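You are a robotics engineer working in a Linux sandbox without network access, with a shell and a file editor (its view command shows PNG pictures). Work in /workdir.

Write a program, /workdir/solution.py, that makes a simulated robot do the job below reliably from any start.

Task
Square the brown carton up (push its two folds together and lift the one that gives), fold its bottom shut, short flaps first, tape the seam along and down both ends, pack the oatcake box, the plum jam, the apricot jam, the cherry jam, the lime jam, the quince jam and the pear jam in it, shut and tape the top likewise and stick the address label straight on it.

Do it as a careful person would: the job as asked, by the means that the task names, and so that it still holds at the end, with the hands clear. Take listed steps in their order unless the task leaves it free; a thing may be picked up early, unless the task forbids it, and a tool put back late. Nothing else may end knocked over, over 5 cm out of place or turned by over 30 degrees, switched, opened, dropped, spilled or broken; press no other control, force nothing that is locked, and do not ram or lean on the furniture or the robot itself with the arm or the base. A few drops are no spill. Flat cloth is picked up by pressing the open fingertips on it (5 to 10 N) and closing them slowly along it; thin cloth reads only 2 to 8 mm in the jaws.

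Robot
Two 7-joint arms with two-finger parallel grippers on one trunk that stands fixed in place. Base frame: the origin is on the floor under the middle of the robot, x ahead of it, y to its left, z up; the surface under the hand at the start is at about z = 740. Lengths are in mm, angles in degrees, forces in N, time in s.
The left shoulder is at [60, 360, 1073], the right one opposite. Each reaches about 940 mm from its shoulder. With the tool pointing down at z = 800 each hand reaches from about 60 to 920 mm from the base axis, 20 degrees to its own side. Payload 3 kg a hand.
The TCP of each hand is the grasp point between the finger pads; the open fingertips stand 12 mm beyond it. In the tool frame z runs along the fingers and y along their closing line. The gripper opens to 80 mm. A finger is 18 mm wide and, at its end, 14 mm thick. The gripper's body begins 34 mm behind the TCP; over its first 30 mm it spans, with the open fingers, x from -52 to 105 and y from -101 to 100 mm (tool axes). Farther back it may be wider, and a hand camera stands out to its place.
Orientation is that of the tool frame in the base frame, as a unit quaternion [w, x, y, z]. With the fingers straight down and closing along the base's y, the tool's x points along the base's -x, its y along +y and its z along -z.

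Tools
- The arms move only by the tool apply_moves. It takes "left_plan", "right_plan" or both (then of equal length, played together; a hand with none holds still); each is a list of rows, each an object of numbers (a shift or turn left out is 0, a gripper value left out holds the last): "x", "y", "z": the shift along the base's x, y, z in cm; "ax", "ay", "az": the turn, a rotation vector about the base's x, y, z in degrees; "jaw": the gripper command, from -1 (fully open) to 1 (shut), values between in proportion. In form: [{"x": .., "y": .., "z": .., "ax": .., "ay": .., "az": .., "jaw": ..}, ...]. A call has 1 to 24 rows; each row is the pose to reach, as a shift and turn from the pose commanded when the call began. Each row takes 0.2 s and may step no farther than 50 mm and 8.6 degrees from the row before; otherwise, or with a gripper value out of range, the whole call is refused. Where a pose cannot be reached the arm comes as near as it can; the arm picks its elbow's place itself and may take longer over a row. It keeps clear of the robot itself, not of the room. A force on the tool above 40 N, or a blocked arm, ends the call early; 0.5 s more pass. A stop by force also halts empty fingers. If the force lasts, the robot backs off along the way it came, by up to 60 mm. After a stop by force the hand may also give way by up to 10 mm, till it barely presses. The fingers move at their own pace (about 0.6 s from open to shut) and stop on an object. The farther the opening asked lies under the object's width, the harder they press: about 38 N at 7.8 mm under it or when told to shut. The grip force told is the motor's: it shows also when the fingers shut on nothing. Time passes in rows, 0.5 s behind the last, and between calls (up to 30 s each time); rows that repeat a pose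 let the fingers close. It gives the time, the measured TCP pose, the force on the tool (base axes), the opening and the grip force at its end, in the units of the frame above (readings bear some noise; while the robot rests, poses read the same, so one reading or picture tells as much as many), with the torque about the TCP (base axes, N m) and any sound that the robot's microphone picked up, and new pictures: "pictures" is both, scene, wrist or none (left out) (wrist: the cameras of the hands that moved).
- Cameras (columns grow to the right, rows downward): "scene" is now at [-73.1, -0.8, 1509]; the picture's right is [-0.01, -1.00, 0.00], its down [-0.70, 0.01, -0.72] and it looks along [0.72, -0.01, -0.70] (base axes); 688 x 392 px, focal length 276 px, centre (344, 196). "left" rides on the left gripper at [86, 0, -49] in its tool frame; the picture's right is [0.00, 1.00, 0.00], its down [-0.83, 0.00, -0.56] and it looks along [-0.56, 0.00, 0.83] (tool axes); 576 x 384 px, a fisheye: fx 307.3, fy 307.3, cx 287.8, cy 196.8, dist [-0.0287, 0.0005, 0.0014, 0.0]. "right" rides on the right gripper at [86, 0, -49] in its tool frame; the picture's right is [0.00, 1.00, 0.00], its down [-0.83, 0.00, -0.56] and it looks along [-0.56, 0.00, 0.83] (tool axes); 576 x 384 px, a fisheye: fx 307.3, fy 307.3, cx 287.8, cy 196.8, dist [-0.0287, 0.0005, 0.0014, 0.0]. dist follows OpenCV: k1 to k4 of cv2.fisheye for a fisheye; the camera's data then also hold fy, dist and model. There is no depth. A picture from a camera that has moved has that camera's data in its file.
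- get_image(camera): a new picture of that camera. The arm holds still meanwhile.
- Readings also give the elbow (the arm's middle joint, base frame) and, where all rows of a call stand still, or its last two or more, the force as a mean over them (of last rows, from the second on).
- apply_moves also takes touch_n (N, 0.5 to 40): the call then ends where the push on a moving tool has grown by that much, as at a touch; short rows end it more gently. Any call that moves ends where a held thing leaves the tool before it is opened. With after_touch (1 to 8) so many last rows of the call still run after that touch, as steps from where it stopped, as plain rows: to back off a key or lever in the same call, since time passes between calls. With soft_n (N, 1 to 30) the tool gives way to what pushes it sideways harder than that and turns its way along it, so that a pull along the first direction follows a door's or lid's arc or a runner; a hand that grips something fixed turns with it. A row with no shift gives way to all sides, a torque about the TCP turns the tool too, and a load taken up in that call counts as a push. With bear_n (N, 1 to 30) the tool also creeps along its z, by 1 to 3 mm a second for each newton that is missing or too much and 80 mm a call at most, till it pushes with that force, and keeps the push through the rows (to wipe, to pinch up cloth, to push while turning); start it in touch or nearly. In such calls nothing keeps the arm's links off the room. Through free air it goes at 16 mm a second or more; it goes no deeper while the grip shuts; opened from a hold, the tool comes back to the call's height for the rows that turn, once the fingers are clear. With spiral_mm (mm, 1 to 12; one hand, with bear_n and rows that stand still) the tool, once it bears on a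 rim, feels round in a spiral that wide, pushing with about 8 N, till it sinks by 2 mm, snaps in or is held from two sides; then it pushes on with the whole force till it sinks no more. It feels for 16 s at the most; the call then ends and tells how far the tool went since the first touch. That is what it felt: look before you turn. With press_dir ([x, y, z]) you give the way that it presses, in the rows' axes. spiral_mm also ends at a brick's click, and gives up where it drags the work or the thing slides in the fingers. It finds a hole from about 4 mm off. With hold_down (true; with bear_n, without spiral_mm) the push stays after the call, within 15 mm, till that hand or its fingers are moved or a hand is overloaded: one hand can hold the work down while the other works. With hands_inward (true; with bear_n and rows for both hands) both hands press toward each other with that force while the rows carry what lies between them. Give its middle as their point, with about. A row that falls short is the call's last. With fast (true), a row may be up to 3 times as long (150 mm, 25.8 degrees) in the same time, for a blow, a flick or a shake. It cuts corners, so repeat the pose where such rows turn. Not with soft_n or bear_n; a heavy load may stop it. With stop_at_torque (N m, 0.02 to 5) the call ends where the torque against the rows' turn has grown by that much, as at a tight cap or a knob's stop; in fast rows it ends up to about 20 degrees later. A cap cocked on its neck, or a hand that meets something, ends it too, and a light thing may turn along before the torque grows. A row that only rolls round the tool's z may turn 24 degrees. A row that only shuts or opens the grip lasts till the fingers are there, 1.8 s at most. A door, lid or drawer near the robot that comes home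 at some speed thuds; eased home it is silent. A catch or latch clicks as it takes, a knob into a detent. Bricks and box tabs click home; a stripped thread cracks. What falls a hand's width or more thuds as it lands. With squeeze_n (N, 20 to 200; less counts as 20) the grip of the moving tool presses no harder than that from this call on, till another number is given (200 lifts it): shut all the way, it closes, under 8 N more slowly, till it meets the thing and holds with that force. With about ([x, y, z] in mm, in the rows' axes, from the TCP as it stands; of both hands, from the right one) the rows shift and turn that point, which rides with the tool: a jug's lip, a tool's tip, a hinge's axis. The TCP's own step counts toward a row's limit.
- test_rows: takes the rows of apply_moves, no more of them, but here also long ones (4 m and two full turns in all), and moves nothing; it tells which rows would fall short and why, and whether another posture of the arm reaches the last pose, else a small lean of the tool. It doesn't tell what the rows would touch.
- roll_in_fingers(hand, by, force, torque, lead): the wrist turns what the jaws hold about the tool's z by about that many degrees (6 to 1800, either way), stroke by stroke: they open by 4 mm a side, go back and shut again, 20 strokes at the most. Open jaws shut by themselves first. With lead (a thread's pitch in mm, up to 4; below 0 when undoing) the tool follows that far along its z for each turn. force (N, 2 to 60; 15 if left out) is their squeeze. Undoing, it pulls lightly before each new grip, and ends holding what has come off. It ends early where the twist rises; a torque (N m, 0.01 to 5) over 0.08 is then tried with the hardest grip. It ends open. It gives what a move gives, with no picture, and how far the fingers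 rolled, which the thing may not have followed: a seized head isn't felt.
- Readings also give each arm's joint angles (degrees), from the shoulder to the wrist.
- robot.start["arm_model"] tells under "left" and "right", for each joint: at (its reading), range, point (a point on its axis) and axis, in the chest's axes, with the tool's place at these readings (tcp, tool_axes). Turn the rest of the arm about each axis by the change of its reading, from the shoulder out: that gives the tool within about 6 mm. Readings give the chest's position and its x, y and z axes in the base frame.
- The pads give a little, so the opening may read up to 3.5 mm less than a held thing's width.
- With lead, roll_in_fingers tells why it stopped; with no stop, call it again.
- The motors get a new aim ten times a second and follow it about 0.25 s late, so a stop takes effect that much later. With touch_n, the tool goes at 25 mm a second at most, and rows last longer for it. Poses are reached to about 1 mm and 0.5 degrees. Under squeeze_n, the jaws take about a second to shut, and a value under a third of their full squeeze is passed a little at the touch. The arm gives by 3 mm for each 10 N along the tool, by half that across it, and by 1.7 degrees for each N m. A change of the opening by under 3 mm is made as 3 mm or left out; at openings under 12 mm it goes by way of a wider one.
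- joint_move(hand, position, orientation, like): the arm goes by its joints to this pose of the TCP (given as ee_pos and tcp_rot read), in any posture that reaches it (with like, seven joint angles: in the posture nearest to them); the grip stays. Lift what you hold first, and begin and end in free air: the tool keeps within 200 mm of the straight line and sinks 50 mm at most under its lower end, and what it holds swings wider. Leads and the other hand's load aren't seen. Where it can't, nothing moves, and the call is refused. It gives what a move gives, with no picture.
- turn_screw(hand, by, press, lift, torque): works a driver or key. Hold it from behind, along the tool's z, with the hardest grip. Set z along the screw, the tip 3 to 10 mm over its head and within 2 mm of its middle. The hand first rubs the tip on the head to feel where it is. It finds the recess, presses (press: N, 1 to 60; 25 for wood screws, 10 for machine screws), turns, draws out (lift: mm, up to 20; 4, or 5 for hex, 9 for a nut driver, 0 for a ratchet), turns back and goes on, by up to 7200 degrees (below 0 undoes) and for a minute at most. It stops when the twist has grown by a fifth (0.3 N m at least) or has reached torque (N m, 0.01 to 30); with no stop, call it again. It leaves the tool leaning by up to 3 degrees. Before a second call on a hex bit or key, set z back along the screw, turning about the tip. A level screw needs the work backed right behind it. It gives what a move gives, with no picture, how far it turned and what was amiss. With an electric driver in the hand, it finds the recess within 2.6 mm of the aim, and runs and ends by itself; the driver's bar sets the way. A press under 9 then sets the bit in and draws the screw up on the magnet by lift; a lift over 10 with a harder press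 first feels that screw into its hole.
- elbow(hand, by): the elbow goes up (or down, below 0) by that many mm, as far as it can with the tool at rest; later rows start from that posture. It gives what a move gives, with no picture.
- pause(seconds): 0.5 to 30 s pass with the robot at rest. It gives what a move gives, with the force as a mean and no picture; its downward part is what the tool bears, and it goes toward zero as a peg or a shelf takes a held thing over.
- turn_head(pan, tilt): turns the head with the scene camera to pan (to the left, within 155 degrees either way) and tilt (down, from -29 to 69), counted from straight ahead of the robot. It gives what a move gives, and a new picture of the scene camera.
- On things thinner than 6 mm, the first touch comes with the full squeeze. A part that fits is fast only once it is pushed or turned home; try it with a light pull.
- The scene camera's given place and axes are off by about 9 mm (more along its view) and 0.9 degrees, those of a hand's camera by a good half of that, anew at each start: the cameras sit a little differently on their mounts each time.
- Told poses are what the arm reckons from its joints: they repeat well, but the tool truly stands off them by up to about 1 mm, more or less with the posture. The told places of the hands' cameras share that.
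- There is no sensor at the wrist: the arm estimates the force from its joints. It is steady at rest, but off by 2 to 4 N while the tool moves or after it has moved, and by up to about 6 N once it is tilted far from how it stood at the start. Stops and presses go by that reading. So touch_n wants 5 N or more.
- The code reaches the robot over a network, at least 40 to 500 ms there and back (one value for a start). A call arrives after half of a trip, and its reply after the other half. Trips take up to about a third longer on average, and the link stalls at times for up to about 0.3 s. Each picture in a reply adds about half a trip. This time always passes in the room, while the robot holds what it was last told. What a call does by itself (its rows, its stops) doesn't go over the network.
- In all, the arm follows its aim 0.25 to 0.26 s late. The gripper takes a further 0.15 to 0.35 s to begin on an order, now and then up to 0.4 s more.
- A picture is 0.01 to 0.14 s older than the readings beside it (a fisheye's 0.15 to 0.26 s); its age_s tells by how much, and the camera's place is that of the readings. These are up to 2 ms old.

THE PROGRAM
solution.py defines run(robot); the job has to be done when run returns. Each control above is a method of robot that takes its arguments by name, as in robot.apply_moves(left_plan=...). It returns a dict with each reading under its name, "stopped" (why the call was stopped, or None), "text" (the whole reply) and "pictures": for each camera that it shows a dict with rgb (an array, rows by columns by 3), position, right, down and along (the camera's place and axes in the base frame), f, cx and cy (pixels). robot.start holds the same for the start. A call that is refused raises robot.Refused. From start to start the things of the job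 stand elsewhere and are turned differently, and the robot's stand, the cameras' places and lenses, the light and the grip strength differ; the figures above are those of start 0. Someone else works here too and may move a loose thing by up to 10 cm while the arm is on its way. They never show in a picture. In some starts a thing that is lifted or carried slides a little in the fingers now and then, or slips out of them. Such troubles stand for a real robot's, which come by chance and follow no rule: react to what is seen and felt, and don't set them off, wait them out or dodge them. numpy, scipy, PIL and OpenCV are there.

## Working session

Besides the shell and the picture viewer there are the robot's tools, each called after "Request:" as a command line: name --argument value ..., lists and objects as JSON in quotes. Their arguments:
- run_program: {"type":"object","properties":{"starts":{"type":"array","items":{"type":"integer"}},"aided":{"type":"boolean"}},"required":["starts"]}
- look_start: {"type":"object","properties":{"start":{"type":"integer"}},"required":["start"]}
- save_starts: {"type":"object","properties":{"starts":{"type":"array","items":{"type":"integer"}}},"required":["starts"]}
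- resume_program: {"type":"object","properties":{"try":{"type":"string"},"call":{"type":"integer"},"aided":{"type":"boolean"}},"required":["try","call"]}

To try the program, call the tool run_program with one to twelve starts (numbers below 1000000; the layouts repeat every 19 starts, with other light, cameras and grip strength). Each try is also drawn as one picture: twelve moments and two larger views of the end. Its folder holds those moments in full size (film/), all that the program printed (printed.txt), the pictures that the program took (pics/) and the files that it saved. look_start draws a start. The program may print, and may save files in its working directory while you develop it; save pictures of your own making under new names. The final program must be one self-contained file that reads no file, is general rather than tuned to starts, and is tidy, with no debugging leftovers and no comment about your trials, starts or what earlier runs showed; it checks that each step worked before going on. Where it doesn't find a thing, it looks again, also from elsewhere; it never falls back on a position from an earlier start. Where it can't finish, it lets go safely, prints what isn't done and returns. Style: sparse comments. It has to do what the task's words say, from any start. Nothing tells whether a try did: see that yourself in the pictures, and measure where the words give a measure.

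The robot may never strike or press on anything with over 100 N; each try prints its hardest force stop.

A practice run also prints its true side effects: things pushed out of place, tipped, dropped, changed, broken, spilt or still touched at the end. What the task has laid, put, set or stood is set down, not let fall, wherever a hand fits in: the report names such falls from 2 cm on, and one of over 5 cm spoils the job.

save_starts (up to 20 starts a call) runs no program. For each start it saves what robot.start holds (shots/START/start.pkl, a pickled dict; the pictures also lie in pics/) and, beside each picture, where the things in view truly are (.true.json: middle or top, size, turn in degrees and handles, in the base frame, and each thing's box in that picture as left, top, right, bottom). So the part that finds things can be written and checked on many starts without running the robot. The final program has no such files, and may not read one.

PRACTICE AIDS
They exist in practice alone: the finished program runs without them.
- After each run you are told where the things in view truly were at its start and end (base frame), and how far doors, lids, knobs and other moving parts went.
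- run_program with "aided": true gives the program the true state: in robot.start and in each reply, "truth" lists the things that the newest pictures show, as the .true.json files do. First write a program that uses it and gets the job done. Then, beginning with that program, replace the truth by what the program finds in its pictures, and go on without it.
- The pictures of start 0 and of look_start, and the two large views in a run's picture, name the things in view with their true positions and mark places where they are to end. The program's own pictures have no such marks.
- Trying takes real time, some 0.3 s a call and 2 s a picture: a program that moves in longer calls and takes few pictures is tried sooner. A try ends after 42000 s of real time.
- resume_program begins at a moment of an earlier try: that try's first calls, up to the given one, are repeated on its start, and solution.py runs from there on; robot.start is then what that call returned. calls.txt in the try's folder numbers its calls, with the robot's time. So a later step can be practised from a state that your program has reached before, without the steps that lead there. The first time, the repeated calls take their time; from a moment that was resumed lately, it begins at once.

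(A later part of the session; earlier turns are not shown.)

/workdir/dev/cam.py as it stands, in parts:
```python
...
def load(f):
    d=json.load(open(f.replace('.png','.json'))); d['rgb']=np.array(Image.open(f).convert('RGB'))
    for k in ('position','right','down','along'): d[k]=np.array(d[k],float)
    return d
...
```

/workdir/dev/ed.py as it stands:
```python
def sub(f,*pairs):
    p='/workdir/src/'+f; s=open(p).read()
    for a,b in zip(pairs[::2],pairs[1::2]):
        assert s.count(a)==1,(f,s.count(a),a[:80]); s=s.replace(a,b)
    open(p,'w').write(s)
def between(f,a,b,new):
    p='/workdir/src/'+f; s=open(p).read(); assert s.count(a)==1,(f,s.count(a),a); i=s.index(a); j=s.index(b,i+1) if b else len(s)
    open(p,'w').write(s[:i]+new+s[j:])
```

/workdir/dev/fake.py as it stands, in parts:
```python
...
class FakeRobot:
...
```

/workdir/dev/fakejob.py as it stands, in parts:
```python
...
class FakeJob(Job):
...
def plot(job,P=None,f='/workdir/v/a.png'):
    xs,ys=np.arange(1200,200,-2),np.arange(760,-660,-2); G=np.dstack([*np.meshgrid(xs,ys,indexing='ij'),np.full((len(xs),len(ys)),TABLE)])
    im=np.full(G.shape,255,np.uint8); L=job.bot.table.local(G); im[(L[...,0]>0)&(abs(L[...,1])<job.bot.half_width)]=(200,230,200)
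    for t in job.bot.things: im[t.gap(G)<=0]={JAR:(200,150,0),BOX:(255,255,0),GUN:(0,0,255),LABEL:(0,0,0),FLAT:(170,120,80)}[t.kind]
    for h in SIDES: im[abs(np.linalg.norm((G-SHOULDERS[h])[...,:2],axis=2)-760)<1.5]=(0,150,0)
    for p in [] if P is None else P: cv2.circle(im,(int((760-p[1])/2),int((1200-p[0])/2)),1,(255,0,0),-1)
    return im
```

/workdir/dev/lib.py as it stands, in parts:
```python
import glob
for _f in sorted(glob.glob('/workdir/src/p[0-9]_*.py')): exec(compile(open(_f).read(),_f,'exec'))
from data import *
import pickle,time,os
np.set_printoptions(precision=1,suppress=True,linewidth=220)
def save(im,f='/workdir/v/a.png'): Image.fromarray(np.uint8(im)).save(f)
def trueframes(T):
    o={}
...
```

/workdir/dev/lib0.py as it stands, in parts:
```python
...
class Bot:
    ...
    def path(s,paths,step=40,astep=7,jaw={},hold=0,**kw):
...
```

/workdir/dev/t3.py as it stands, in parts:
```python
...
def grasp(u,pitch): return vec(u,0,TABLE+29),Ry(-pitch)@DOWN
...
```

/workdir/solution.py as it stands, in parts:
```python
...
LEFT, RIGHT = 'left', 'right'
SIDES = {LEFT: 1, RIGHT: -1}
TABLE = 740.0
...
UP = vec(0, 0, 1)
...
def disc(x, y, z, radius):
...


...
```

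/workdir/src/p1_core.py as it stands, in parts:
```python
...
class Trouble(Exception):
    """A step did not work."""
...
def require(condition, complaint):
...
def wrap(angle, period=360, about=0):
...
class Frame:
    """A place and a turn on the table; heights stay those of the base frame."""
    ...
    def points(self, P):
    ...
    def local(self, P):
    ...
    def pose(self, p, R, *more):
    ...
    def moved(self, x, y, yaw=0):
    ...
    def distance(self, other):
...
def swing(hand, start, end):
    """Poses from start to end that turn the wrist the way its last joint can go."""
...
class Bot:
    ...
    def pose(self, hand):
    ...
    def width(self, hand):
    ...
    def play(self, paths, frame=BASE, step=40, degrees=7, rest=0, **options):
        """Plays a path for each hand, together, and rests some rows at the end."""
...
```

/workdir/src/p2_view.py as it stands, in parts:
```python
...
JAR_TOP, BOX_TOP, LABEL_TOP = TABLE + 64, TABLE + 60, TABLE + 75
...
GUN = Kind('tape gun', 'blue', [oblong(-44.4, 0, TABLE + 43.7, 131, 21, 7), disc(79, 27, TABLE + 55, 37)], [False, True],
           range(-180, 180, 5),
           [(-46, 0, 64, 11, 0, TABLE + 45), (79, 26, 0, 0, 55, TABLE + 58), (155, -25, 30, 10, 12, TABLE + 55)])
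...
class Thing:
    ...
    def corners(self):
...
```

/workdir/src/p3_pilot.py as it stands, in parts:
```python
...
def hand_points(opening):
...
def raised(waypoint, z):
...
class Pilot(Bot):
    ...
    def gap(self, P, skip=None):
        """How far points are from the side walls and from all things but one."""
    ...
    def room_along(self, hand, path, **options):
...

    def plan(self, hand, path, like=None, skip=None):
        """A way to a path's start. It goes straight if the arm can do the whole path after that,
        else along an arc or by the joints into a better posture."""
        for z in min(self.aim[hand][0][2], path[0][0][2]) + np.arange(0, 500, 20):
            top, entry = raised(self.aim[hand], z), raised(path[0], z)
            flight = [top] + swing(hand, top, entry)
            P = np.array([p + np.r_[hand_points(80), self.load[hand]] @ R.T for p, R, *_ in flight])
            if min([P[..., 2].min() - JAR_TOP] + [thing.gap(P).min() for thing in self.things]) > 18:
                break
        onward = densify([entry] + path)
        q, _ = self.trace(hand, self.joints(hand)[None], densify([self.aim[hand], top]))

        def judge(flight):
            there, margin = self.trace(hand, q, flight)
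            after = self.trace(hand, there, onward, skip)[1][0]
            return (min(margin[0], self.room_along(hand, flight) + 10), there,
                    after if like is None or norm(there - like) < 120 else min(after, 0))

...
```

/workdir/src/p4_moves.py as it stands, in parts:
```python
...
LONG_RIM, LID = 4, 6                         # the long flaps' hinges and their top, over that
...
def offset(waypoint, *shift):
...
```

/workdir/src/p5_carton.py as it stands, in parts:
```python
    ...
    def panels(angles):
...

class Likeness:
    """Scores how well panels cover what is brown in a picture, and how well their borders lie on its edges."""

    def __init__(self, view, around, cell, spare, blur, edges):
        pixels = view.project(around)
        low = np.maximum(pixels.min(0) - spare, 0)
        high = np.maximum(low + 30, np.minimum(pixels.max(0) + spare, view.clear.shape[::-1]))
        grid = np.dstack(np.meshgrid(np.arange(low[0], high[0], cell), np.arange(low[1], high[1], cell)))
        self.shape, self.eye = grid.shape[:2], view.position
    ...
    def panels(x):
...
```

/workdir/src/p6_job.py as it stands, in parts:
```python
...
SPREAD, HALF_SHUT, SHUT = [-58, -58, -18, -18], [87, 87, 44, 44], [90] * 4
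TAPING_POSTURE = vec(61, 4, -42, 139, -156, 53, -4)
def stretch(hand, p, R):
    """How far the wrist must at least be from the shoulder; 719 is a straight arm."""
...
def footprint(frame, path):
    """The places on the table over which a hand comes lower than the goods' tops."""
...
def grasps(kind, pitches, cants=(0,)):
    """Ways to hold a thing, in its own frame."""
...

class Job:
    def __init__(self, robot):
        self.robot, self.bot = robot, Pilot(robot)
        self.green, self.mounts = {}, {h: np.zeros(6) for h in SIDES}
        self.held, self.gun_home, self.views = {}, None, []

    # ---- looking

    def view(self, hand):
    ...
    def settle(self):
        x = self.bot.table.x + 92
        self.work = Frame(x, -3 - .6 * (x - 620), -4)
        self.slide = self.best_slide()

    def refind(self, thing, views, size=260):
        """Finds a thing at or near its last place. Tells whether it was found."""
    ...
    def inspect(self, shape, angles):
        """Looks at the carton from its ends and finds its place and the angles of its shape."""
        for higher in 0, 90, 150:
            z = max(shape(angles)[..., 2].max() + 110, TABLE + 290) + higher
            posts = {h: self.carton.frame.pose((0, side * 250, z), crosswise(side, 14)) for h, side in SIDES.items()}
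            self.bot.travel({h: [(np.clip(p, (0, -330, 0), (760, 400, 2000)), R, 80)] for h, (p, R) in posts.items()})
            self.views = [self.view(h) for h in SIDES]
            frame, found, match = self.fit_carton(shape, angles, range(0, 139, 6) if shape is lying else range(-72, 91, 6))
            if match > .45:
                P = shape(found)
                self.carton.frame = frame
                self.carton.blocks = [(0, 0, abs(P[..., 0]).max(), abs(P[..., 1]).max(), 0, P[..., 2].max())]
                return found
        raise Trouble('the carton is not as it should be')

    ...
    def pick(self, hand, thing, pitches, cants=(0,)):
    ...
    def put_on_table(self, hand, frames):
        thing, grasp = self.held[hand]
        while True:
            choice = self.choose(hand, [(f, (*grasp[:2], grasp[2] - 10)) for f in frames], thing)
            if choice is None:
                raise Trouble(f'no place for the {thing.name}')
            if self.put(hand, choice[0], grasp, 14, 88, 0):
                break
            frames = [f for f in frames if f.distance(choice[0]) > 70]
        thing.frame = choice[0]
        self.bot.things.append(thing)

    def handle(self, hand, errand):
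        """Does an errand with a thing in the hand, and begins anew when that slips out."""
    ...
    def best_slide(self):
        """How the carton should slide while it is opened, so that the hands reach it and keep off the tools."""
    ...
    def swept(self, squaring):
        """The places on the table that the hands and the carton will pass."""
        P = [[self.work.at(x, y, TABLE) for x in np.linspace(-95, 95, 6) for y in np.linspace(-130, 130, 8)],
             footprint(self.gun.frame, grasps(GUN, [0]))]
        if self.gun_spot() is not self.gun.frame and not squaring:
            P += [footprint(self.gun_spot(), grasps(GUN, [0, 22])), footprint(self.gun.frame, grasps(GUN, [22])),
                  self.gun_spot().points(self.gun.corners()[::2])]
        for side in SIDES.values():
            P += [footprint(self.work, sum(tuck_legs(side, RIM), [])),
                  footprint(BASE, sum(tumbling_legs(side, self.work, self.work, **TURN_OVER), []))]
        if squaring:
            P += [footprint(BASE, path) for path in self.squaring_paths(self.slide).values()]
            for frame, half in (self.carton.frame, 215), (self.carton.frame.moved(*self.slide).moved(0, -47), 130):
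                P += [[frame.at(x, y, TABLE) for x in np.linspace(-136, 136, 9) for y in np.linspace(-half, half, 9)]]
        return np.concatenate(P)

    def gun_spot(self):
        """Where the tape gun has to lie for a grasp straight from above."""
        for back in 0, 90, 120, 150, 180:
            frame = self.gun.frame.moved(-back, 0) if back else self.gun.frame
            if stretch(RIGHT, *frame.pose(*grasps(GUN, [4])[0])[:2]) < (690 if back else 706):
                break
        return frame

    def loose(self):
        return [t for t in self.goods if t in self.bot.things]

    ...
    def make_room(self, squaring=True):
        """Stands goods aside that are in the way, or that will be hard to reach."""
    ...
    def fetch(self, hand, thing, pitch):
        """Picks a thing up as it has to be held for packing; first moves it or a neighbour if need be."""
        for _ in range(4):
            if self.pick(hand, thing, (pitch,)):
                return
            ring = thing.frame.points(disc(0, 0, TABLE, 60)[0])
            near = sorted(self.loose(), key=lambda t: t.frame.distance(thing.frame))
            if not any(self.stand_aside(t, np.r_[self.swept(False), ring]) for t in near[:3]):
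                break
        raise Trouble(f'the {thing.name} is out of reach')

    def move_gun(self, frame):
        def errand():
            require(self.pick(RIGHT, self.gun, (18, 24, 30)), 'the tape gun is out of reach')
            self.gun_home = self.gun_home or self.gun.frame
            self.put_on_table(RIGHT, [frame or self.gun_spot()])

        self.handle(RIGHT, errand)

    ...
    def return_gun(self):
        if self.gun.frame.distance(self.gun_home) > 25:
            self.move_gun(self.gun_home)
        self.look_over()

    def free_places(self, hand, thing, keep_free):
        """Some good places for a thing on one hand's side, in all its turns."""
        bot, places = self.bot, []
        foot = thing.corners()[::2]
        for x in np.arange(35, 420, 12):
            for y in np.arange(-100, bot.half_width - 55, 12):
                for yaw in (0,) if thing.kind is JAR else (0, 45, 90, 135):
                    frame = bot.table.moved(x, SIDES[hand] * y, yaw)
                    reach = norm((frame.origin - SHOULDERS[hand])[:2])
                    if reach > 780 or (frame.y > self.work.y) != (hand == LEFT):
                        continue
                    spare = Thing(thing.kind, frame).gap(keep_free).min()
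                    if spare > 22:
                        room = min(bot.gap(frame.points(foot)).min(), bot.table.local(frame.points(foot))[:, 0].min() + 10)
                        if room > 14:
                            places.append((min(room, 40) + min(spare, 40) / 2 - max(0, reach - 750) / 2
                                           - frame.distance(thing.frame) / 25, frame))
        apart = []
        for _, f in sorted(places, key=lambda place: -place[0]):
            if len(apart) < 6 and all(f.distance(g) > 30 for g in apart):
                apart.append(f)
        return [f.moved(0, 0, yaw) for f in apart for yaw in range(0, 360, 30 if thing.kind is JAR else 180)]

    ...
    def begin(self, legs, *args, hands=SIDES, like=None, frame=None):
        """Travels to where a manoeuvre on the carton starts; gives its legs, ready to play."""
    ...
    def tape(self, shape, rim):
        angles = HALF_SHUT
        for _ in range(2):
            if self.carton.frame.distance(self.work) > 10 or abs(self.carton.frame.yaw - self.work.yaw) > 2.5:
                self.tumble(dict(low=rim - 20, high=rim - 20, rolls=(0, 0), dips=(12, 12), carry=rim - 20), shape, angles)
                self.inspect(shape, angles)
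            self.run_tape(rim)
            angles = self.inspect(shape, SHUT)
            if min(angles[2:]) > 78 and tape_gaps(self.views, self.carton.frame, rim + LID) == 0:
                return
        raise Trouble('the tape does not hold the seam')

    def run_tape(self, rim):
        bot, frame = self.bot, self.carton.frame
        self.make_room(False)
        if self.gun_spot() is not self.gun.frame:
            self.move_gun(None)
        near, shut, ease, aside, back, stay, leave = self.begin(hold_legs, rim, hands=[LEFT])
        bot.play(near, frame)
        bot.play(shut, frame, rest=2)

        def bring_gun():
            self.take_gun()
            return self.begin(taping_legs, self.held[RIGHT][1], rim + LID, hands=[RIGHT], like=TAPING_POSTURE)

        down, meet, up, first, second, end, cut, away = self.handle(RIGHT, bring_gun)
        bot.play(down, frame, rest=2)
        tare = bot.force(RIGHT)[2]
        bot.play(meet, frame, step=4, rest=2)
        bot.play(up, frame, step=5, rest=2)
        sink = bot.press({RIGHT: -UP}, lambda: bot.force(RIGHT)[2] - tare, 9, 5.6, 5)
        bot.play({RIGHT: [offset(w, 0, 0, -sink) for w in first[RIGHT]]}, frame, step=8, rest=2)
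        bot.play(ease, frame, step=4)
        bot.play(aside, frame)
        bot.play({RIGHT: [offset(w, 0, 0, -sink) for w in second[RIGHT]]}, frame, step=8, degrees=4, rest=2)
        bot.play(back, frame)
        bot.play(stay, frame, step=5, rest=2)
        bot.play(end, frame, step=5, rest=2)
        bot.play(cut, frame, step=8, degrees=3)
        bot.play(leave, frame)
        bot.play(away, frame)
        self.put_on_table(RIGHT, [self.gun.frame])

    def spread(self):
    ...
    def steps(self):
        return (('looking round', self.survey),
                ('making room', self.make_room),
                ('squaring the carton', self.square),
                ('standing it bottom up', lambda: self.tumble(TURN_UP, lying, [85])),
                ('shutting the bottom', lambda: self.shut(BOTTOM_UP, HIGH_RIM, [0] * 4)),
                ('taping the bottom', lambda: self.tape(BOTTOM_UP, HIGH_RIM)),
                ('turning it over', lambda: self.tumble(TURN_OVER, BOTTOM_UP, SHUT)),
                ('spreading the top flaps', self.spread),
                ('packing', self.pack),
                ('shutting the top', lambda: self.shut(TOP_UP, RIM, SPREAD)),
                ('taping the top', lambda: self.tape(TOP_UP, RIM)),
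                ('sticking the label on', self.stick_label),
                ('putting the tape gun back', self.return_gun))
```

```bash
cd /workdir/dev; python3 - <<'P'
from ed import *
between('p3_pilot.py','    def plan(','        onward = densify','''    def flight(self, hand, start, goal):
        """Poses from over start to over goal, as low as they pass all things."""
        def lowest(start, goal):
            for z in min(start[0][2], goal[0][2]) + np.arange(0, 500, 20):
                poses = [raised(start, z)] + swing(hand, raised(start, z), raised(goal, z))
                P = np.array([p + np.r_[hand_points(80), self.load[hand]] @ R.T for p, R, *_ in poses])
                if min([P[..., 2].min() - JAR_TOP] + [thing.gap(P).min() for thing in self.things]) > 18:
                    break
            return poses[:-1] + [raised(goal, z)]

        return lowest(lowest(start, start)[0], lowest(goal, goal)[0])

    def plan(self, hand, path, like=None, skip=None):
        """A way to a path's start. It goes straight if the arm can do the whole path after that,
        else along an arc or by the joints into a better posture."""
        flight = self.flight(hand, self.aim[hand], path[0])
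        top, entry = flight[0], flight[-1]
''')
sub('p6_job.py','''                P = shape(found)
                self.carton.frame = frame
                self.carton.blocks = [(0, 0, abs(P[..., 0]).max(), abs(P[..., 1]).max(), 0, P[..., 2].max())]
''','''                self.carton.frame, self.carton.blocks = frame, bounds(shape(found))
''','''        bot.play(shut, frame, rest=2)
''','''        bot.play(shut, frame, rest=2)
        self.carton.blocks = bounds(shape(SHUT))
''','def run_tape(self, rim)','def run_tape(self, shape, rim)','self.run_tape(rim)','self.run_tape(shape, rim)')
sub('p5_carton.py','''class Likeness:''','''def bounds(panels):
    return [(0, 0, abs(panels[..., 0]).max(), abs(panels[..., 1]).max(), 0, panels[..., 2].max())]


class Likeness:''')
P
cat > t14.py <<'P'
from fake import *
n=int(sys.argv[1]); r=FakeRobot(n); job=FakeJob(r); r.job=job; job.n=n; ims=[]
op=job.put_on_table
def put(hand,frames):
    t=job.held[hand][0]; a=t.frame
    try: op(hand,frames)
    finally: print(t.name,round(a.x),round(a.y),'->',round(t.frame.x),round(t.frame.y),len(frames),[(round(f.x),round(f.y)) for f in frames[::12]])
job.put_on_table=put
try:
    for i,(name,step) in enumerate(job.steps()):
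        step()
        if i<2: ims.append(plot(job,job.swept(True))); print(job.slide)
        if i==int(sys.argv[2]): break
except Trouble as e: print(name,e)
ims.append(plot(job,job.swept(False))); save(np.hstack(ims))
P
OMP_NUM_THREADS=1 python3 t14.py 11 5
```

```text
(0, -120, np.float64(2.862405226111747))
oatcake box 666 417 -> 612 432 12 [(684, 612)]
cherry jam 787 362 -> 768 456 72 [(804, 444), (804, 408), (708, 612), (768, 456), (624, 612), (672, 612)]
lime jam 650 -210 -> 744 -352 72 [(804, -280), (744, -352), (624, -412), (744, -400), (648, -436), (720, -436)]
quince jam 644 -322 -> 804 -280 72 [(624, -412), (648, -436), (708, -436), (780, -436), (744, -436), (804, -280)]
pear jam 732 -204 -> 624 -412 72 [(624, -412), (648, -436), (780, -436), (708, -436), (744, -436), (816, -436)]
(0, -120, np.float64(2.862405226111747))
lime jam 744 -352 -> 708 -328 48 [(708, -328), (804, -172), (804, -136), (804, -208)]
quince jam 804 -280 -> 804 -280 36 [(804, -196), (804, -160), (792, -112)]
taping the bottom no place for the quince jam
```

View /workdir/v/a.png

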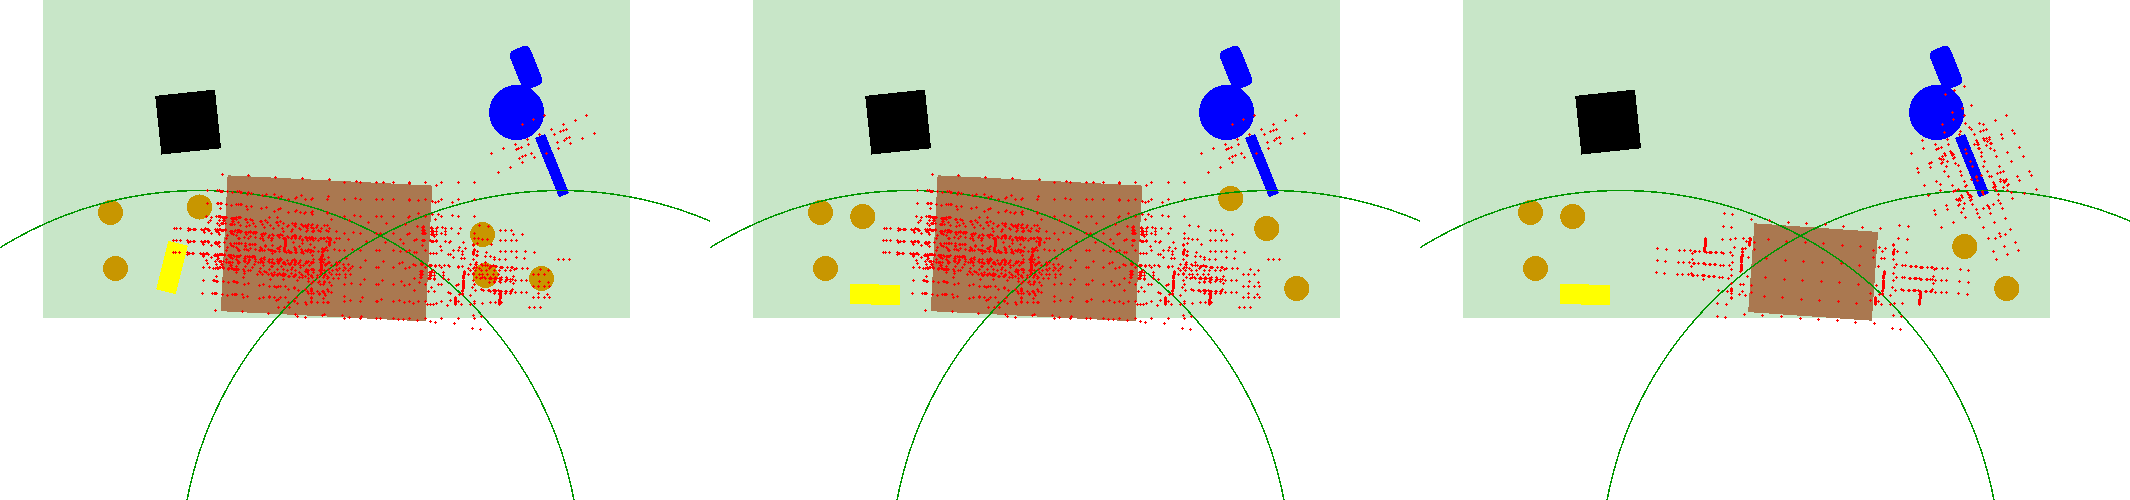

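```bash
cd /workdir/dev; python3 - <<'P'
from ed import *
between('p6_job.py','             footprint(self.gun.frame, grasps(GUN, [0]))]','        for side in SIDES.values():','''             footprint(self.gun.frame, grasps(GUN, [24 if is_far(self.gun.frame) else 0]))]
''')
between('p6_job.py','    def gun_spot(','    def loose(','')
sub('p6_job.py','''class Job:''','''def is_far(gun):
    """Whether a tape gun that lies there is out of reach for a grasp straight from above."""
    return stretch(RIGHT, *gun.pose(*grasps(GUN, [4])[0])[:2]) > 704


class Job:''')
between('p6_job.py','    def move_gun(','    def free_places(','''    def gun_spots(self):
        """Places near by where the tape gun can be laid down and grasped anew."""
        bot, spots = self.bot, []
        others = np.concatenate([thing.frame.points(thing.corners()) for thing in bot.things])
        for x, y, yaw in product(range(660, 811, 20), range(-440, -199, 20), (-15, 0, 15)):
            frame = Frame(x, y, yaw)
            foot = frame.points(self.gun.corners())
            room = min(bot.gap(foot).min(), Thing(GUN, frame).gap(others).min(), bot.table.local(foot)[:, 0].min(),
                       bot.room_along(RIGHT, [frame.pose(*offset(grasps(GUN, [0])[0], 0, 0, z)) for z in (0, 50, 100)]))
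            if room > 8 and not is_far(frame.moved(15, 0)):
                spots.append((room, frame))
        return [frame for _, frame in sorted(spots, key=lambda spot: -spot[0])[:12]]

    def move_gun(self, places):
        def errand():
            require(self.pick(RIGHT, self.gun, (18, 24, 30)), 'the tape gun is out of reach')
            self.gun_home = self.gun_home or self.gun.frame
            self.put_on_table(RIGHT, places())

        self.handle(RIGHT, errand)

    def take_gun(self):
        for _ in range(3):
            self.make_room(False)
            if is_far(self.gun.frame):
                self.move_gun(self.gun_spots)
            if self.pick(RIGHT, self.gun, (0, 4)):
                self.gun_home = self.gun_home or self.gun.frame
                return
        raise Trouble('the tape gun is out of reach')

    def return_gun(self):
        def errand():
            if RIGHT in self.held:
                self.put_on_table(RIGHT, [self.gun.frame])

        self.handle(RIGHT, errand)
        if self.gun.frame.distance(self.gun_home) > 25 or abs(wrap(self.gun.frame.yaw - self.gun_home.yaw)) > 15:
            self.move_gun(lambda: [self.gun_home])

''')
between('p6_job.py','    def run_tape(','        bot.play(down, frame, rest=2)','''    def run_tape(self, shape, rim):
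        bot, frame = self.bot, self.carton.frame

        def get_ready():
            self.take_gun()
            near, shut, *holding = self.begin(hold_legs, rim, hands=[LEFT])
            bot.play(near, frame)
            bot.play(shut, frame, rest=2)
            self.carton.blocks = bounds(shape(SHUT))
            return holding + self.begin(taping_legs, self.held[RIGHT][1], rim + LID, hands=[RIGHT], like=TAPING_POSTURE)

        ease, aside, back, stay, leave, down, meet, up, first, second, end, cut, away = self.handle(RIGHT, get_ready)
''')
sub('p6_job.py','''        bot.play(away, frame)
        self.put_on_table(RIGHT, [self.gun.frame])
''','''        self.handle(RIGHT, lambda: RIGHT in self.held and bot.play(away, frame))
        self.return_gun()
''','''                ('putting the tape gun back', self.return_gun))''','''                ('drawing the hands back', self.look_over))''')
P
OMP_NUM_THREADS=1 python3 fake.py 0 1 2 3 4 6 7 8 9 10 11 12 13 14 15 16 17 18 2>&1 | cut -c1-260
```

```text
0: t=956 calls=351 jm=10 moved=6 
1: t=994 calls=362 jm=12 moved=6 
2: t=1047 calls=379 jm=14 moved=7 
3: t=953 calls=353 jm=8 moved=6 
4: t=961 calls=355 jm=10 moved=6 
6: t=948 calls=352 jm=10 moved=6 
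7: t=982 calls=367 jm=10 moved=7 
8: t=1016 calls=376 jm=10 moved=8 CHOOSE oatcake box room-11 stretch664 left plan 36 from [ 630.2  250.7 1033.8] q [-46.8  12.8  56.7 115.9   3.9  55.8 -87. ] entry [715. 450. 842.] room 26 n=61 best 37 [ -47.    48.4   45.5   98.8  -42.9   51.7 -169.1] ((37, 
    CHOOSE oatcake box room-11 stretch664 left plan 36 from [ 630.2  250.7 1033.8] q [-46.8  12.8  56.7 115.9   3.9  55.8 -87. ] entry [715. 450. 842.] room 26 n=113 best 37 [-147.8  -49.1  133.3   98.7   44.1   52.3  -39.2] ((37, 'oatcake box6'), 2, 0) of 4 m
9: t=949 calls=352 jm=10 moved=6 
10: t=973 calls=355 jm=11 moved=6 
11: t=347 calls=122 jm=4 moved=6 FAIL taping the bottom <lambda>:605>tape:477>run_tape:494>handle:204>get_ready:487>take_gun:330>move_gun:324>handle:204>errand:322>put_on_table:30>put_on_table:193 no place for the tape gun
12: t=954 calls=352 jm=9 moved=6 
13: t=988 calls=361 jm=15 moved=6 near oatcake box 0 left make_room:286>stand_aside:276>put_on_table:194>put:177
    near oatcake box 0 left make_room:286>stand_aside:276>put_on_table:194>put:181
14: t=969 calls=351 jm=9 moved=5 
15: t=980 calls=360 jm=9 moved=7 
16: t=946 calls=351 jm=8 moved=6 
17: t=979 calls=356 jm=11 moved=6 
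18: t=1007 calls=371 jm=12 moved=7 
```

```bash
cd /workdir/dev; python3 - <<'P'
from ed import *
between('p6_job.py','    def gun_spots(','    def move_gun(','')
sub('p6_job.py','def move_gun(self, places)','def move_gun(self, place)','self.put_on_table(RIGHT, places())','self.put_on_table(RIGHT, [place])',
'self.move_gun(self.gun_spots)','self.move_gun(self.gun_spot)','self.move_gun(lambda: [self.gun_home])','self.move_gun(self.gun_home)',
'''        self.slide = self.best_slide()

    def refind''','''        self.gun_spot = Frame(755, self.work.y - 255, 0)
        self.slide = self.best_slide()

    def refind''',
'''[24 if is_far(self.gun.frame) else 0]))]
''','''[24 if is_far(self.gun.frame) else 0]))]
        if is_far(self.gun.frame):
            P += [footprint(self.gun_spot, grasps(GUN, [0, 24])), self.gun_spot.points(self.gun.corners()[::2])]
''','[(f, (*grasp[:2], grasp[2] - 10)) for f in frames]','[(f, (*grasp[:2], self.bot.width(hand) + 18)) for f in frames]')
P
OMP_NUM_THREADS=1 python3 t14.py 11 12; OMP_NUM_THREADS=1 python3 fake.py 11 13 2>&1 | cut -c1-260
```

```text
(0, -120, np.float64(2.862405226111747))
oatcake box 666 417 -> 612 432 12 [(684, 612)]
cherry jam 787 362 -> 768 456 72 [(804, 444), (804, 408), (708, 612), (768, 456), (624, 612), (672, 612)]
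lime jam 650 -210 -> 600 -388 72 [(624, -412), (648, -436), (684, -436), (720, -436), (600, -436), (600, -388)]
quince jam 644 -322 -> 720 -436 36 [(684, -436), (720, -436), (828, -436)]
pear jam 732 -204 -> 828 -436 24 [(828, -436), (660, -424)]
(0, -120, np.float64(2.862405226111747))
tape gun 912 -326 -> 755 -280 1 [(755, -280)]
tape gun 755 -280 -> 755 -280 1 [(755, -280)]
tape gun 755 -280 -> 912 -326 1 [(912, -326)]
pear jam 828 -436 -> 828 -436 72 [(660, -436), (636, -412), (708, -436), (612, -436), (612, -388), (828, -436)]
pear jam 828 -436 -> 828 -436 72 [(660, -436), (636, -412), (708, -436), (612, -436), (612, -388), (828, -436)]
pear jam 828 -436 -> 828 -436 72 [(660, -436), (636, -412), (708, -436), (612, -436), (612, -388), (828, -436)]
pear jam 828 -436 -> 828 -436 72 [(660, -436), (636, -412), (708, -436), (612, -436), (612, -388), (828, -436)]
packing the pear jam is out of reach
11: t=829 calls=333 jm=9 moved=12 FAIL packing pack:524><genexpr>:524>handle:205><lambda>:524>stow:528>fetch:306 the pear jam is out of reach
13: t=988 calls=361 jm=15 moved=6 near oatcake box 0 left make_room:289>stand_aside:279>put_on_table:195>put:178
    near oatcake box 0 left make_room:289>stand_aside:279>put_on_table:195>put:182
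```

```bash
cd /workdir/dev; python3 - <<'P'
from ed import *
sub('p6_job.py','ring = thing.frame.points(disc(0, 0, TABLE, 60)[0])','ring = thing.frame.points(np.r_[disc(0, 0, TABLE, 60)[0], [UP * TABLE]])')
P
OMP_NUM_THREADS=1 python3 fake.py 11 8 2>&1 | cut -c1-160; cd ../src; ./go.sh 0 0 99; python3 -m pyflakes ../solution.py 2>/dev/null | head
```

```text
11: t=1122 calls=428 jm=14 moved=12 
8: t=1016 calls=376 jm=10 moved=8 CHOOSE oatcake box room-11 stretch664 left plan 36 from [ 630.2  250.7 1033.8] q [-46.8  12.8  56.7 115.9   3.9  55.8 -87. ] e
    CHOOSE oatcake box room-11 stretch664 left plan 36 from [ 630.2  250.7 1033.8] q [-46.8  12.8  56.7 115.9   3.9  55.8 -87. ] entry [715. 450. 842.] room 26 
```

Request:
run_program --starts '[0,3,11,13]' --aided true

```text
start 0: the program ran to its end; ended at 823 s after 358 calls; force stops 0; side effects: none; picture: runs/071_start0/film.png
truly, at the start (base frame, mm): oatcake box middle [719.0, 250.0, 770.0], turned 57.0 degrees; brown carton inside top [675.0, 70.0, 828.0], turned -90.0 degrees; plum jam middle [765.0, 368.0, 772.0], turned 77.0 degrees; apricot jam middle [563.0, 234.0, 772.0], turned 22.0 degrees; cherry jam middle [625.0, 432.0, 772.0], turned -41.0 degrees; lime jam middle [599.0, -341.0, 772.0], turned 100.0 degrees; quince jam middle [593.0, -466.0, 772.0], turned -20.0 degrees; pear jam middle [690.0, -287.0, 772.0], turned -75.0 degrees; address label middle [845.0, 295.0, 815.0], turned -90.0 degrees; brown carton back bottom flap middle [626.0, -100.0, 752.0], turned to 0.0 degrees (shut 90.0, open 0.0); brown carton back wall middle [720.0, -100.0, 752.0], turned to 178.0 degrees (shut 90.0, open 0.0); brown carton back top flap middle [814.0, -100.0, 752.0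], turned to 0.0 degrees (shut 90.0, open 0.0); blue tape gun middle [834.0, -371.0, 769.0], turned 10.0 degrees; brown carton left bottom flap middle [630.0, 105.0, 749.0], turned to 0.0 degrees (shut 90.0, open 0.0); brown carton left wall middle [720.0, 105.0, 749.0], turned to 2.0 degrees (shut 90.0, open 0.0); brown carton front bottom flap middle [626.0, 70.0, 742.0], turned to 0.0 degrees (shut 90.0, open 0.0)
truly, at the end (base frame, mm): brown carton middle [699.0, -14.0, 792.0], turned -99.0 degrees; oatcake box middle [640.0, -5.0, 774.0], turned 171.0 degrees; brown carton inside top [613.0, 0.0, 748.0], turned -99.0 degrees; plum jam middle [778.0, 424.0, 772.0], turned -134.0 degrees; apricot jam middle [563.0, 257.0, 772.0], turned 21.0 degrees; cherry jam middle [625.0, 432.0, 772.0], turned -41.0 degrees; lime jam middle [724.0, -492.0, 772.0], turned 100.0 degrees; quince jam middle [593.0, -466.0, 772.0], turned -20.0 degrees; pear jam middle [568.0, -383.0, 772.0], turned -106.0 degrees; address label middle [845.0, 295.0, 815.0], turned -90.0 degrees; brown carton left top flap middle [638.0, 156.0, 862.0], turned to -58.0 degrees (shut 90.0, open 0.0); brown carton right top flap middle [588.0, -157.0, 862.0], turned to -58.2 degrees (shut 90.0, open 0.0); brown carton left wall middle [632.0, 120.0, 792.0], turned to 89.9 degrees (shut 90.0, open 0.0); brown carton right wall middle [594.0, -121.0, 792.0], turned to 89.9 degrees (shut 90.0, open 0.0); brown carton back top flap middle [517.0, 15.0, 885.0], turned to -13.7 degrees (shut 90.0, open 0.0); brown carton front top flap middle [713.0, -16.0, 884.0], turned to -18.7 degrees (shut 90.0, open 0.0)
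truly, parts that move: brown carton back bottom flap turns from 90 (shut) to 0 (open) degrees: 0 at the start, 0 to 90.3 on the way, 90.1 at the end; brown carton back wall turns from 90 (shut) to 0 (open) degrees: 178 at the start, 45.2 to 178 on the way, 90.1 at the end; brown carton back top flap turns from 90 (shut) to 0 (open) degrees: 0 at the start, -40.3 to 1.3 on the way, -13.7 at the end; brown carton left bottom flap turns from 90 (shut) to 0 (open) degrees: 0 at the start, 0 to 102 on the way, 89.9 at the end; brown carton left wall turns from 90 (shut) to 0 (open) degrees: 2 at the start, 2 to 134.8 on the way, 89.9 at the end; brown carton front bottom flap turns from 90 (shut) to 0 (open) degrees: 0 at the start, 0 to 90.3 on the way, 90.1 at the end; brown carton left top flap turns from 90 (shut) to 0 (open) degrees: 0 at the start, -112 to 0 on the way, -58 at the end; brown carton right bottom flap turns from 90 (shut) to 0 (open) degrees: -0 at the start, -0 to 101 on the way, 89.9 at the end
FAIL 8 packing 356 pack:1589>require:30 Trouble('the plum jam does not go in')

start 3: the program ran to its end; ended at 503 s after 192 calls; force stops 0; side effects: parcel back bottom is still touched; parcel front bottom is still touched; parcel gun is still touched; picture: runs/071_start3/film.png
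truly, at the start (base frame, mm): brown carton middle [689.0, 77.0, 742.0], turned -90.0 degrees; oatcake box middle [792.0, 325.0, 770.0], turned 31.0 degrees; brown carton inside top [644.0, 77.0, 828.0], turned -90.0 degrees; plum jam middle [791.0, 431.0, 772.0], turned -152.0 degrees; apricot jam middle [599.0, 344.0, 772.0], turned -104.0 degrees; cherry jam middle [680.0, 261.0, 772.0], turned 135.0 degrees; lime jam middle [598.0, -289.0, 772.0], turned -91.0 degrees; quince jam middle [630.0, -397.0, 772.0], turned -7.0 degrees; pear jam middle [684.0, -254.0, 772.0], turned -79.0 degrees; address label middle [940.0, 268.0, 815.0], turned -81.0 degrees; brown carton back bottom flap middle [595.0, -93.0, 752.0], turned to 0.0 degrees (shut 90.0, open 0.0); brown carton back wall middle [689.0, -93.0, 752.0], turned to 178.0 degrees (shut 90.0, open 0.0); brown carton left bottom flap middle [599.0, 112.0, 749.0], turned to 0.0 degrees (shut 90.0, open 0.0); brown carton left wall middle [688.0, 112.0, 749.0], turned to 2.0 degrees (shut 90.0, open 0.0); brown carton back top flap middle [783.0, -93.0, 752.0], turned to 0.0 degrees (shut 90.0, open 0.0); brown carton front bottom flap middle [595.0, 77.0, 742.0], turned to 0.0 degrees (shut 90.0, open 0.0)
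truly, at the end (base frame, mm): brown carton middle [538.0, 5.0, 876.0], turned -96.0 degrees; oatcake box middle [792.0, 325.0, 770.0], turned 31.0 degrees; brown carton inside top [624.0, -4.0, 921.0], turned -96.0 degrees; plum jam middle [791.0, 431.0, 772.0], turned -152.0 degrees; apricot jam middle [601.0, 437.0, 772.0], turned -104.0 degrees; cherry jam middle [697.0, 449.0, 772.0], turned 135.0 degrees; lime jam middle [710.0, -491.0, 772.0], turned -91.0 degrees; quince jam middle [630.0, -397.0, 772.0], turned -7.0 degrees; pear jam middle [580.0, -479.0, 772.0], turned -79.0 degrees; address label middle [940.0, 268.0, 815.0], turned -81.0 degrees; brown carton left bottom flap middle [632.0, 74.0, 923.0], turned to 89.9 degrees (shut 90.0, open 0.0); blue tape gun middle [614.0, -88.0, 1073.0], turned 82.0 degrees; brown carton front bottom flap middle [581.0, 0.0, 927.0], turned to 90.2 degrees (shut 90.0, open 0.0); brown carton back bottom flap middle [667.0, -8.0, 927.0], turned to 90.1 degrees (shut 90.0, open 0.0); brown carton left wall middle [636.0, 117.0, 876.0], turned to 89.9 degrees (shut 90.0, open 0.0); brown carton back wall middle [710.0, -12.0, 876.0], turned to 90.1 degrees (shut 90.0, open 0.0)
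truly, parts that move: brown carton back bottom flap turns from 90 (shut) to 0 (open) degrees: 0 at the start, 0 to 90.1 on the way, 90.1 at the end; brown carton back wall turns from 90 (shut) to 0 (open) degrees: 178 at the start, 45.1 to 178 on the way, 90.1 at the end; brown carton left bottom flap turns from 90 (shut) to 0 (open) degrees: 0 at the start, 0 to 102 on the way, 89.9 at the end; brown carton left wall turns from 90 (shut) to 0 (open) degrees: 2 at the start, 2 to 134.9 on the way, 89.9 at the end; brown carton back top flap turns from 90 (shut) to 0 (open) degrees: 0 at the start, 0 to 0 on the way, 0 at the end; brown carton front bottom flap turns from 90 (shut) to 0 (open) degrees: 0 at the start, 0 to 90.2 on the way, 90.2 at the end; brown carton left top flap turns from 90 (shut) to 0 (open) degrees: 0 at the start, 0 to 0 on the way, -0 at the end; brown carton right bottom flap turns from 90 (shut) to 0 (open) degrees: -0 at the start, -0 to 101.4 on the way, 86.9 at the end
FAIL 5 taping the bottom 190 <lambda>:1660>tape:1532>run_tape:1555>play:237>send:254 Trouble('a pose is out of reach')

start 11: the program ran to its end; ended at 288 s after 146 calls; force stops 0; side effects: none; picture: runs/071_start11/film.png
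truly, at the start (base frame, mm): oatcake box middle [666.0, 417.0, 770.0], turned -14.0 degrees; brown carton inside top [665.0, 195.0, 828.0], turned -93.0 degrees; plum jam middle [776.0, 540.0, 772.0], turned 118.0 degrees; apricot jam middle [664.0, 530.0, 772.0], turned -15.0 degrees; cherry jam middle [787.0, 362.0, 772.0], turned 86.0 degrees; lime jam middle [650.0, -210.0, 772.0], turned -99.0 degrees; quince jam middle [644.0, -322.0, 772.0], turned -120.0 degrees; pear jam middle [732.0, -204.0, 772.0], turned -72.0 degrees; address label middle [931.0, 382.0, 815.0], turned -84.0 degrees; brown carton right bottom flap middle [609.0, -8.0, 745.0], turned to -0.0 degrees (shut 90.0, open 0.0); brown carton back bottom flap middle [607.0, 28.0, 752.0], turned to 0.0 degrees (shut 90.0, open 0.0); brown carton back wall middle [700.0, 23.0, 752.0], turned to 178.0 degrees (shut 90.0, open 0.0); brown carton back top flap middle [794.0, 18.0, 752.0], turned to 0.0 degrees (shut 90.0, open 0.0); brown carton left bottom flap middle [622.0, 232.0, 749.0], turned to 0.0 degrees (shut 90.0, open 0.0)
truly, at the end (base frame, mm): brown carton middle [723.0, 77.0, 742.0], turned -95.0 degrees; oatcake box middle [627.0, 430.0, 770.0], turned 90.0 degrees; brown carton inside top [678.0, 81.0, 828.0], turned -95.0 degrees; plum jam middle [776.0, 540.0, 772.0], turned 118.0 degrees; apricot jam middle [664.0, 530.0, 772.0], turned -15.0 degrees; cherry jam middle [795.0, 453.0, 772.0], turned 85.0 degrees; lime jam middle [641.0, -425.0, 772.0], turned -39.0 degrees; quince jam middle [771.0, -451.0, 772.0], turned -60.0 degrees; pear jam middle [830.0, -440.0, 772.0], turned -132.0 degrees; address label middle [931.0, 382.0, 815.0], turned -84.0 degrees; brown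 carton left wall middle [727.0, 120.0, 780.0], turned to 24.1 degrees (shut 90.0, open 0.0); brown carton left bottom flap middle [637.0, 128.0, 780.0], turned to 0.3 degrees (shut 90.0, open 0.0); brown carton left top flap middle [816.0, 112.0, 780.0], turned to -0.0 degrees (shut 90.0, open 0.0); brown carton right wall middle [704.0, -120.0, 777.0], turned to 24.1 degrees (shut 90.0, open 0.0); brown carton back wall middle [708.0, -77.0, 815.0], turned to 155.9 degrees (shut 90.0, open 0.0); brown carton front bottom flap middle [629.0, 86.0, 742.0], turned to 0.0 degrees (shut 90.0, open 0.0)
truly, parts that move: brown carton right bottom flap turns from 90 (shut) to 0 (open) degrees: -0 at the start, -0 to -0 on the way, -0 at the end; brown carton back bottom flap turns from 90 (shut) to 0 (open) degrees: 0 at the start, 0 to 0 on the way, 0 at the end; brown carton back wall turns from 90 (shut) to 0 (open) degrees: 178 at the start, 45.1 to 178 on the way, 155.9 at the end; brown carton back top flap turns from 90 (shut) to 0 (open) degrees: 0 at the start, 0 to 0 on the way, 0 at the end; brown carton left bottom flap turns from 90 (shut) to 0 (open) degrees: 0 at the start, 0 to 0.3 on the way, 0.3 at the end; brown carton left wall turns from 90 (shut) to 0 (open) degrees: 2 at the start, 2 to 134.9 on the way, 24.1 at the end; brown carton front bottom flap turns from 90 (shut) to 0 (open) degrees: 0 at the start, 0 to 0 on the way, 0 at the end; brown carton left top flap turns from 90 (shut) to 0 (open) degrees: 0 at the start, 0 to 0 on the way, -0 at the end
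FAIL 3 standing it bottom up 144 <lambda>:1658>tumble:1497>inspect:1176>travel:732>play:237>send:252>check_stop:259 Stopped('stopped in row 3 (right hand): the arm was blocked')

start 13: the program ran to its end; ended at 563 s after 247 calls; force stops 0; side effects: none; picture: runs/071_start13/film.png
truly, at the start (base frame, mm): brown carton middle [665.0, 173.0, 742.0], turned -67.0 degrees; oatcake box middle [619.0, 498.0, 770.0], turned 0.0 degrees; brown carton inside top [624.0, 156.0, 828.0], turned -67.0 degrees; plum jam middle [716.0, 401.0, 772.0], turned -44.0 degrees; apricot jam middle [744.0, 552.0, 772.0], turned -98.0 degrees; cherry jam middle [951.0, 234.0, 772.0], turned -174.0 degrees; lime jam middle [592.0, -159.0, 772.0], turned 46.0 degrees; quince jam middle [584.0, -284.0, 772.0], turned 21.0 degrees; pear jam middle [756.0, -166.0, 772.0], turned -54.0 degrees; address label middle [877.0, 376.0, 815.0], turned -98.0 degrees; brown carton back bottom flap middle [644.0, -20.0, 752.0], turned to 0.0 degrees (shut 90.0, open 0.0); brown carton back wall middle [730.0, 17.0, 752.0], turned to 178.0 degrees (shut 90.0, open 0.0); brown carton front bottom flap middle [578.0, 137.0, 742.0], turned to 0.0 degrees (shut 90.0, open 0.0); brown carton back top flap middle [817.0, 53.0, 752.0], turned to 0.0 degrees (shut 90.0, open 0.0); brown carton left bottom flap middle [568.0, 171.0, 749.0], turned to 0.0 degrees (shut 90.0, open 0.0); brown carton left wall middle [651.0, 206.0, 749.0], turned to 2.0 degrees (shut 90.0, open 0.0)
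truly, at the end (base frame, mm): brown carton middle [537.0, 1.0, 876.0], turned -95.0 degrees; oatcake box middle [619.0, 498.0, 770.0], turned 0.0 degrees; brown carton inside top [623.0, -6.0, 921.0], turned -95.0 degrees; plum jam middle [716.0, 401.0, 772.0], turned -44.0 degrees; apricot jam middle [744.0, 552.0, 772.0], turned -98.0 degrees; cherry jam middle [643.0, 622.0, 772.0], turned -109.0 degrees; lime jam middle [627.0, -389.0, 772.0], turned 45.0 degrees; quince jam middle [719.0, -401.0, 772.0], turned 22.0 degrees; pear jam middle [565.0, -376.0, 772.0], turned -55.0 degrees; address label middle [877.0, 376.0, 815.0], turned -98.0 degrees; brown carton right bottom flap middle [616.0, -85.0, 923.0], turned to 90.0 degrees (shut 90.0, open 0.0); brown carton right wall middle [613.0, -128.0, 876.0], turned to 89.9 degrees (shut 90.0, open 0.0); brown carton left wall middle [633.0, 115.0, 876.0], turned to 89.9 degrees (shut 90.0, open 0.0); brown carton left bottom flap middle [630.0, 72.0, 923.0], turned to 90.0 degrees (shut 90.0, open 0.0); brown carton back bottom flap middle [667.0, -10.0, 927.0], turned to 90.2 degrees (shut 90.0, open 0.0); brown carton front bottom flap middle [580.0, -3.0, 927.0], turned to 90.2 degrees (shut 90.0, open 0.0)
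truly, parts that move: brown carton back bottom flap turns from 90 (shut) to 0 (open) degrees: 0 at the start, 0 to 90.3 on the way, 90.2 at the end; brown carton back wall turns from 90 (shut) to 0 (open) degrees: 178 at the start, 45 to 178 on the way, 90.1 at the end; brown carton front bottom flap turns from 90 (shut) to 0 (open) degrees: 0 at the start, 0 to 90.3 on the way, 90.2 at the end; brown carton back top flap turns from 90 (shut) to 0 (open) degrees: 0 at the start, 0 to 1 on the way, 1 at the end; brown carton left bottom flap turns from 90 (shut) to 0 (open) degrees: 0 at the start, 0 to 101.7 on the way, 90 at the end; brown carton left wall turns from 90 (shut) to 0 (open) degrees: 2 at the start, 2 to 135 on the way, 89.9 at the end; brown carton left top flap turns from 90 (shut) to 0 (open) degrees: 0 at the start, 0 to 0 on the way, -0 at the end; brown carton front top flap turns from 90 (shut) to 0 (open) degrees: 0 at the start, 0 to 0 on the way, 0 at the end
FAIL 5 taping the bottom 245 <lambda>:1660>tape:1536 Trouble('the tape does not hold the seam')
```

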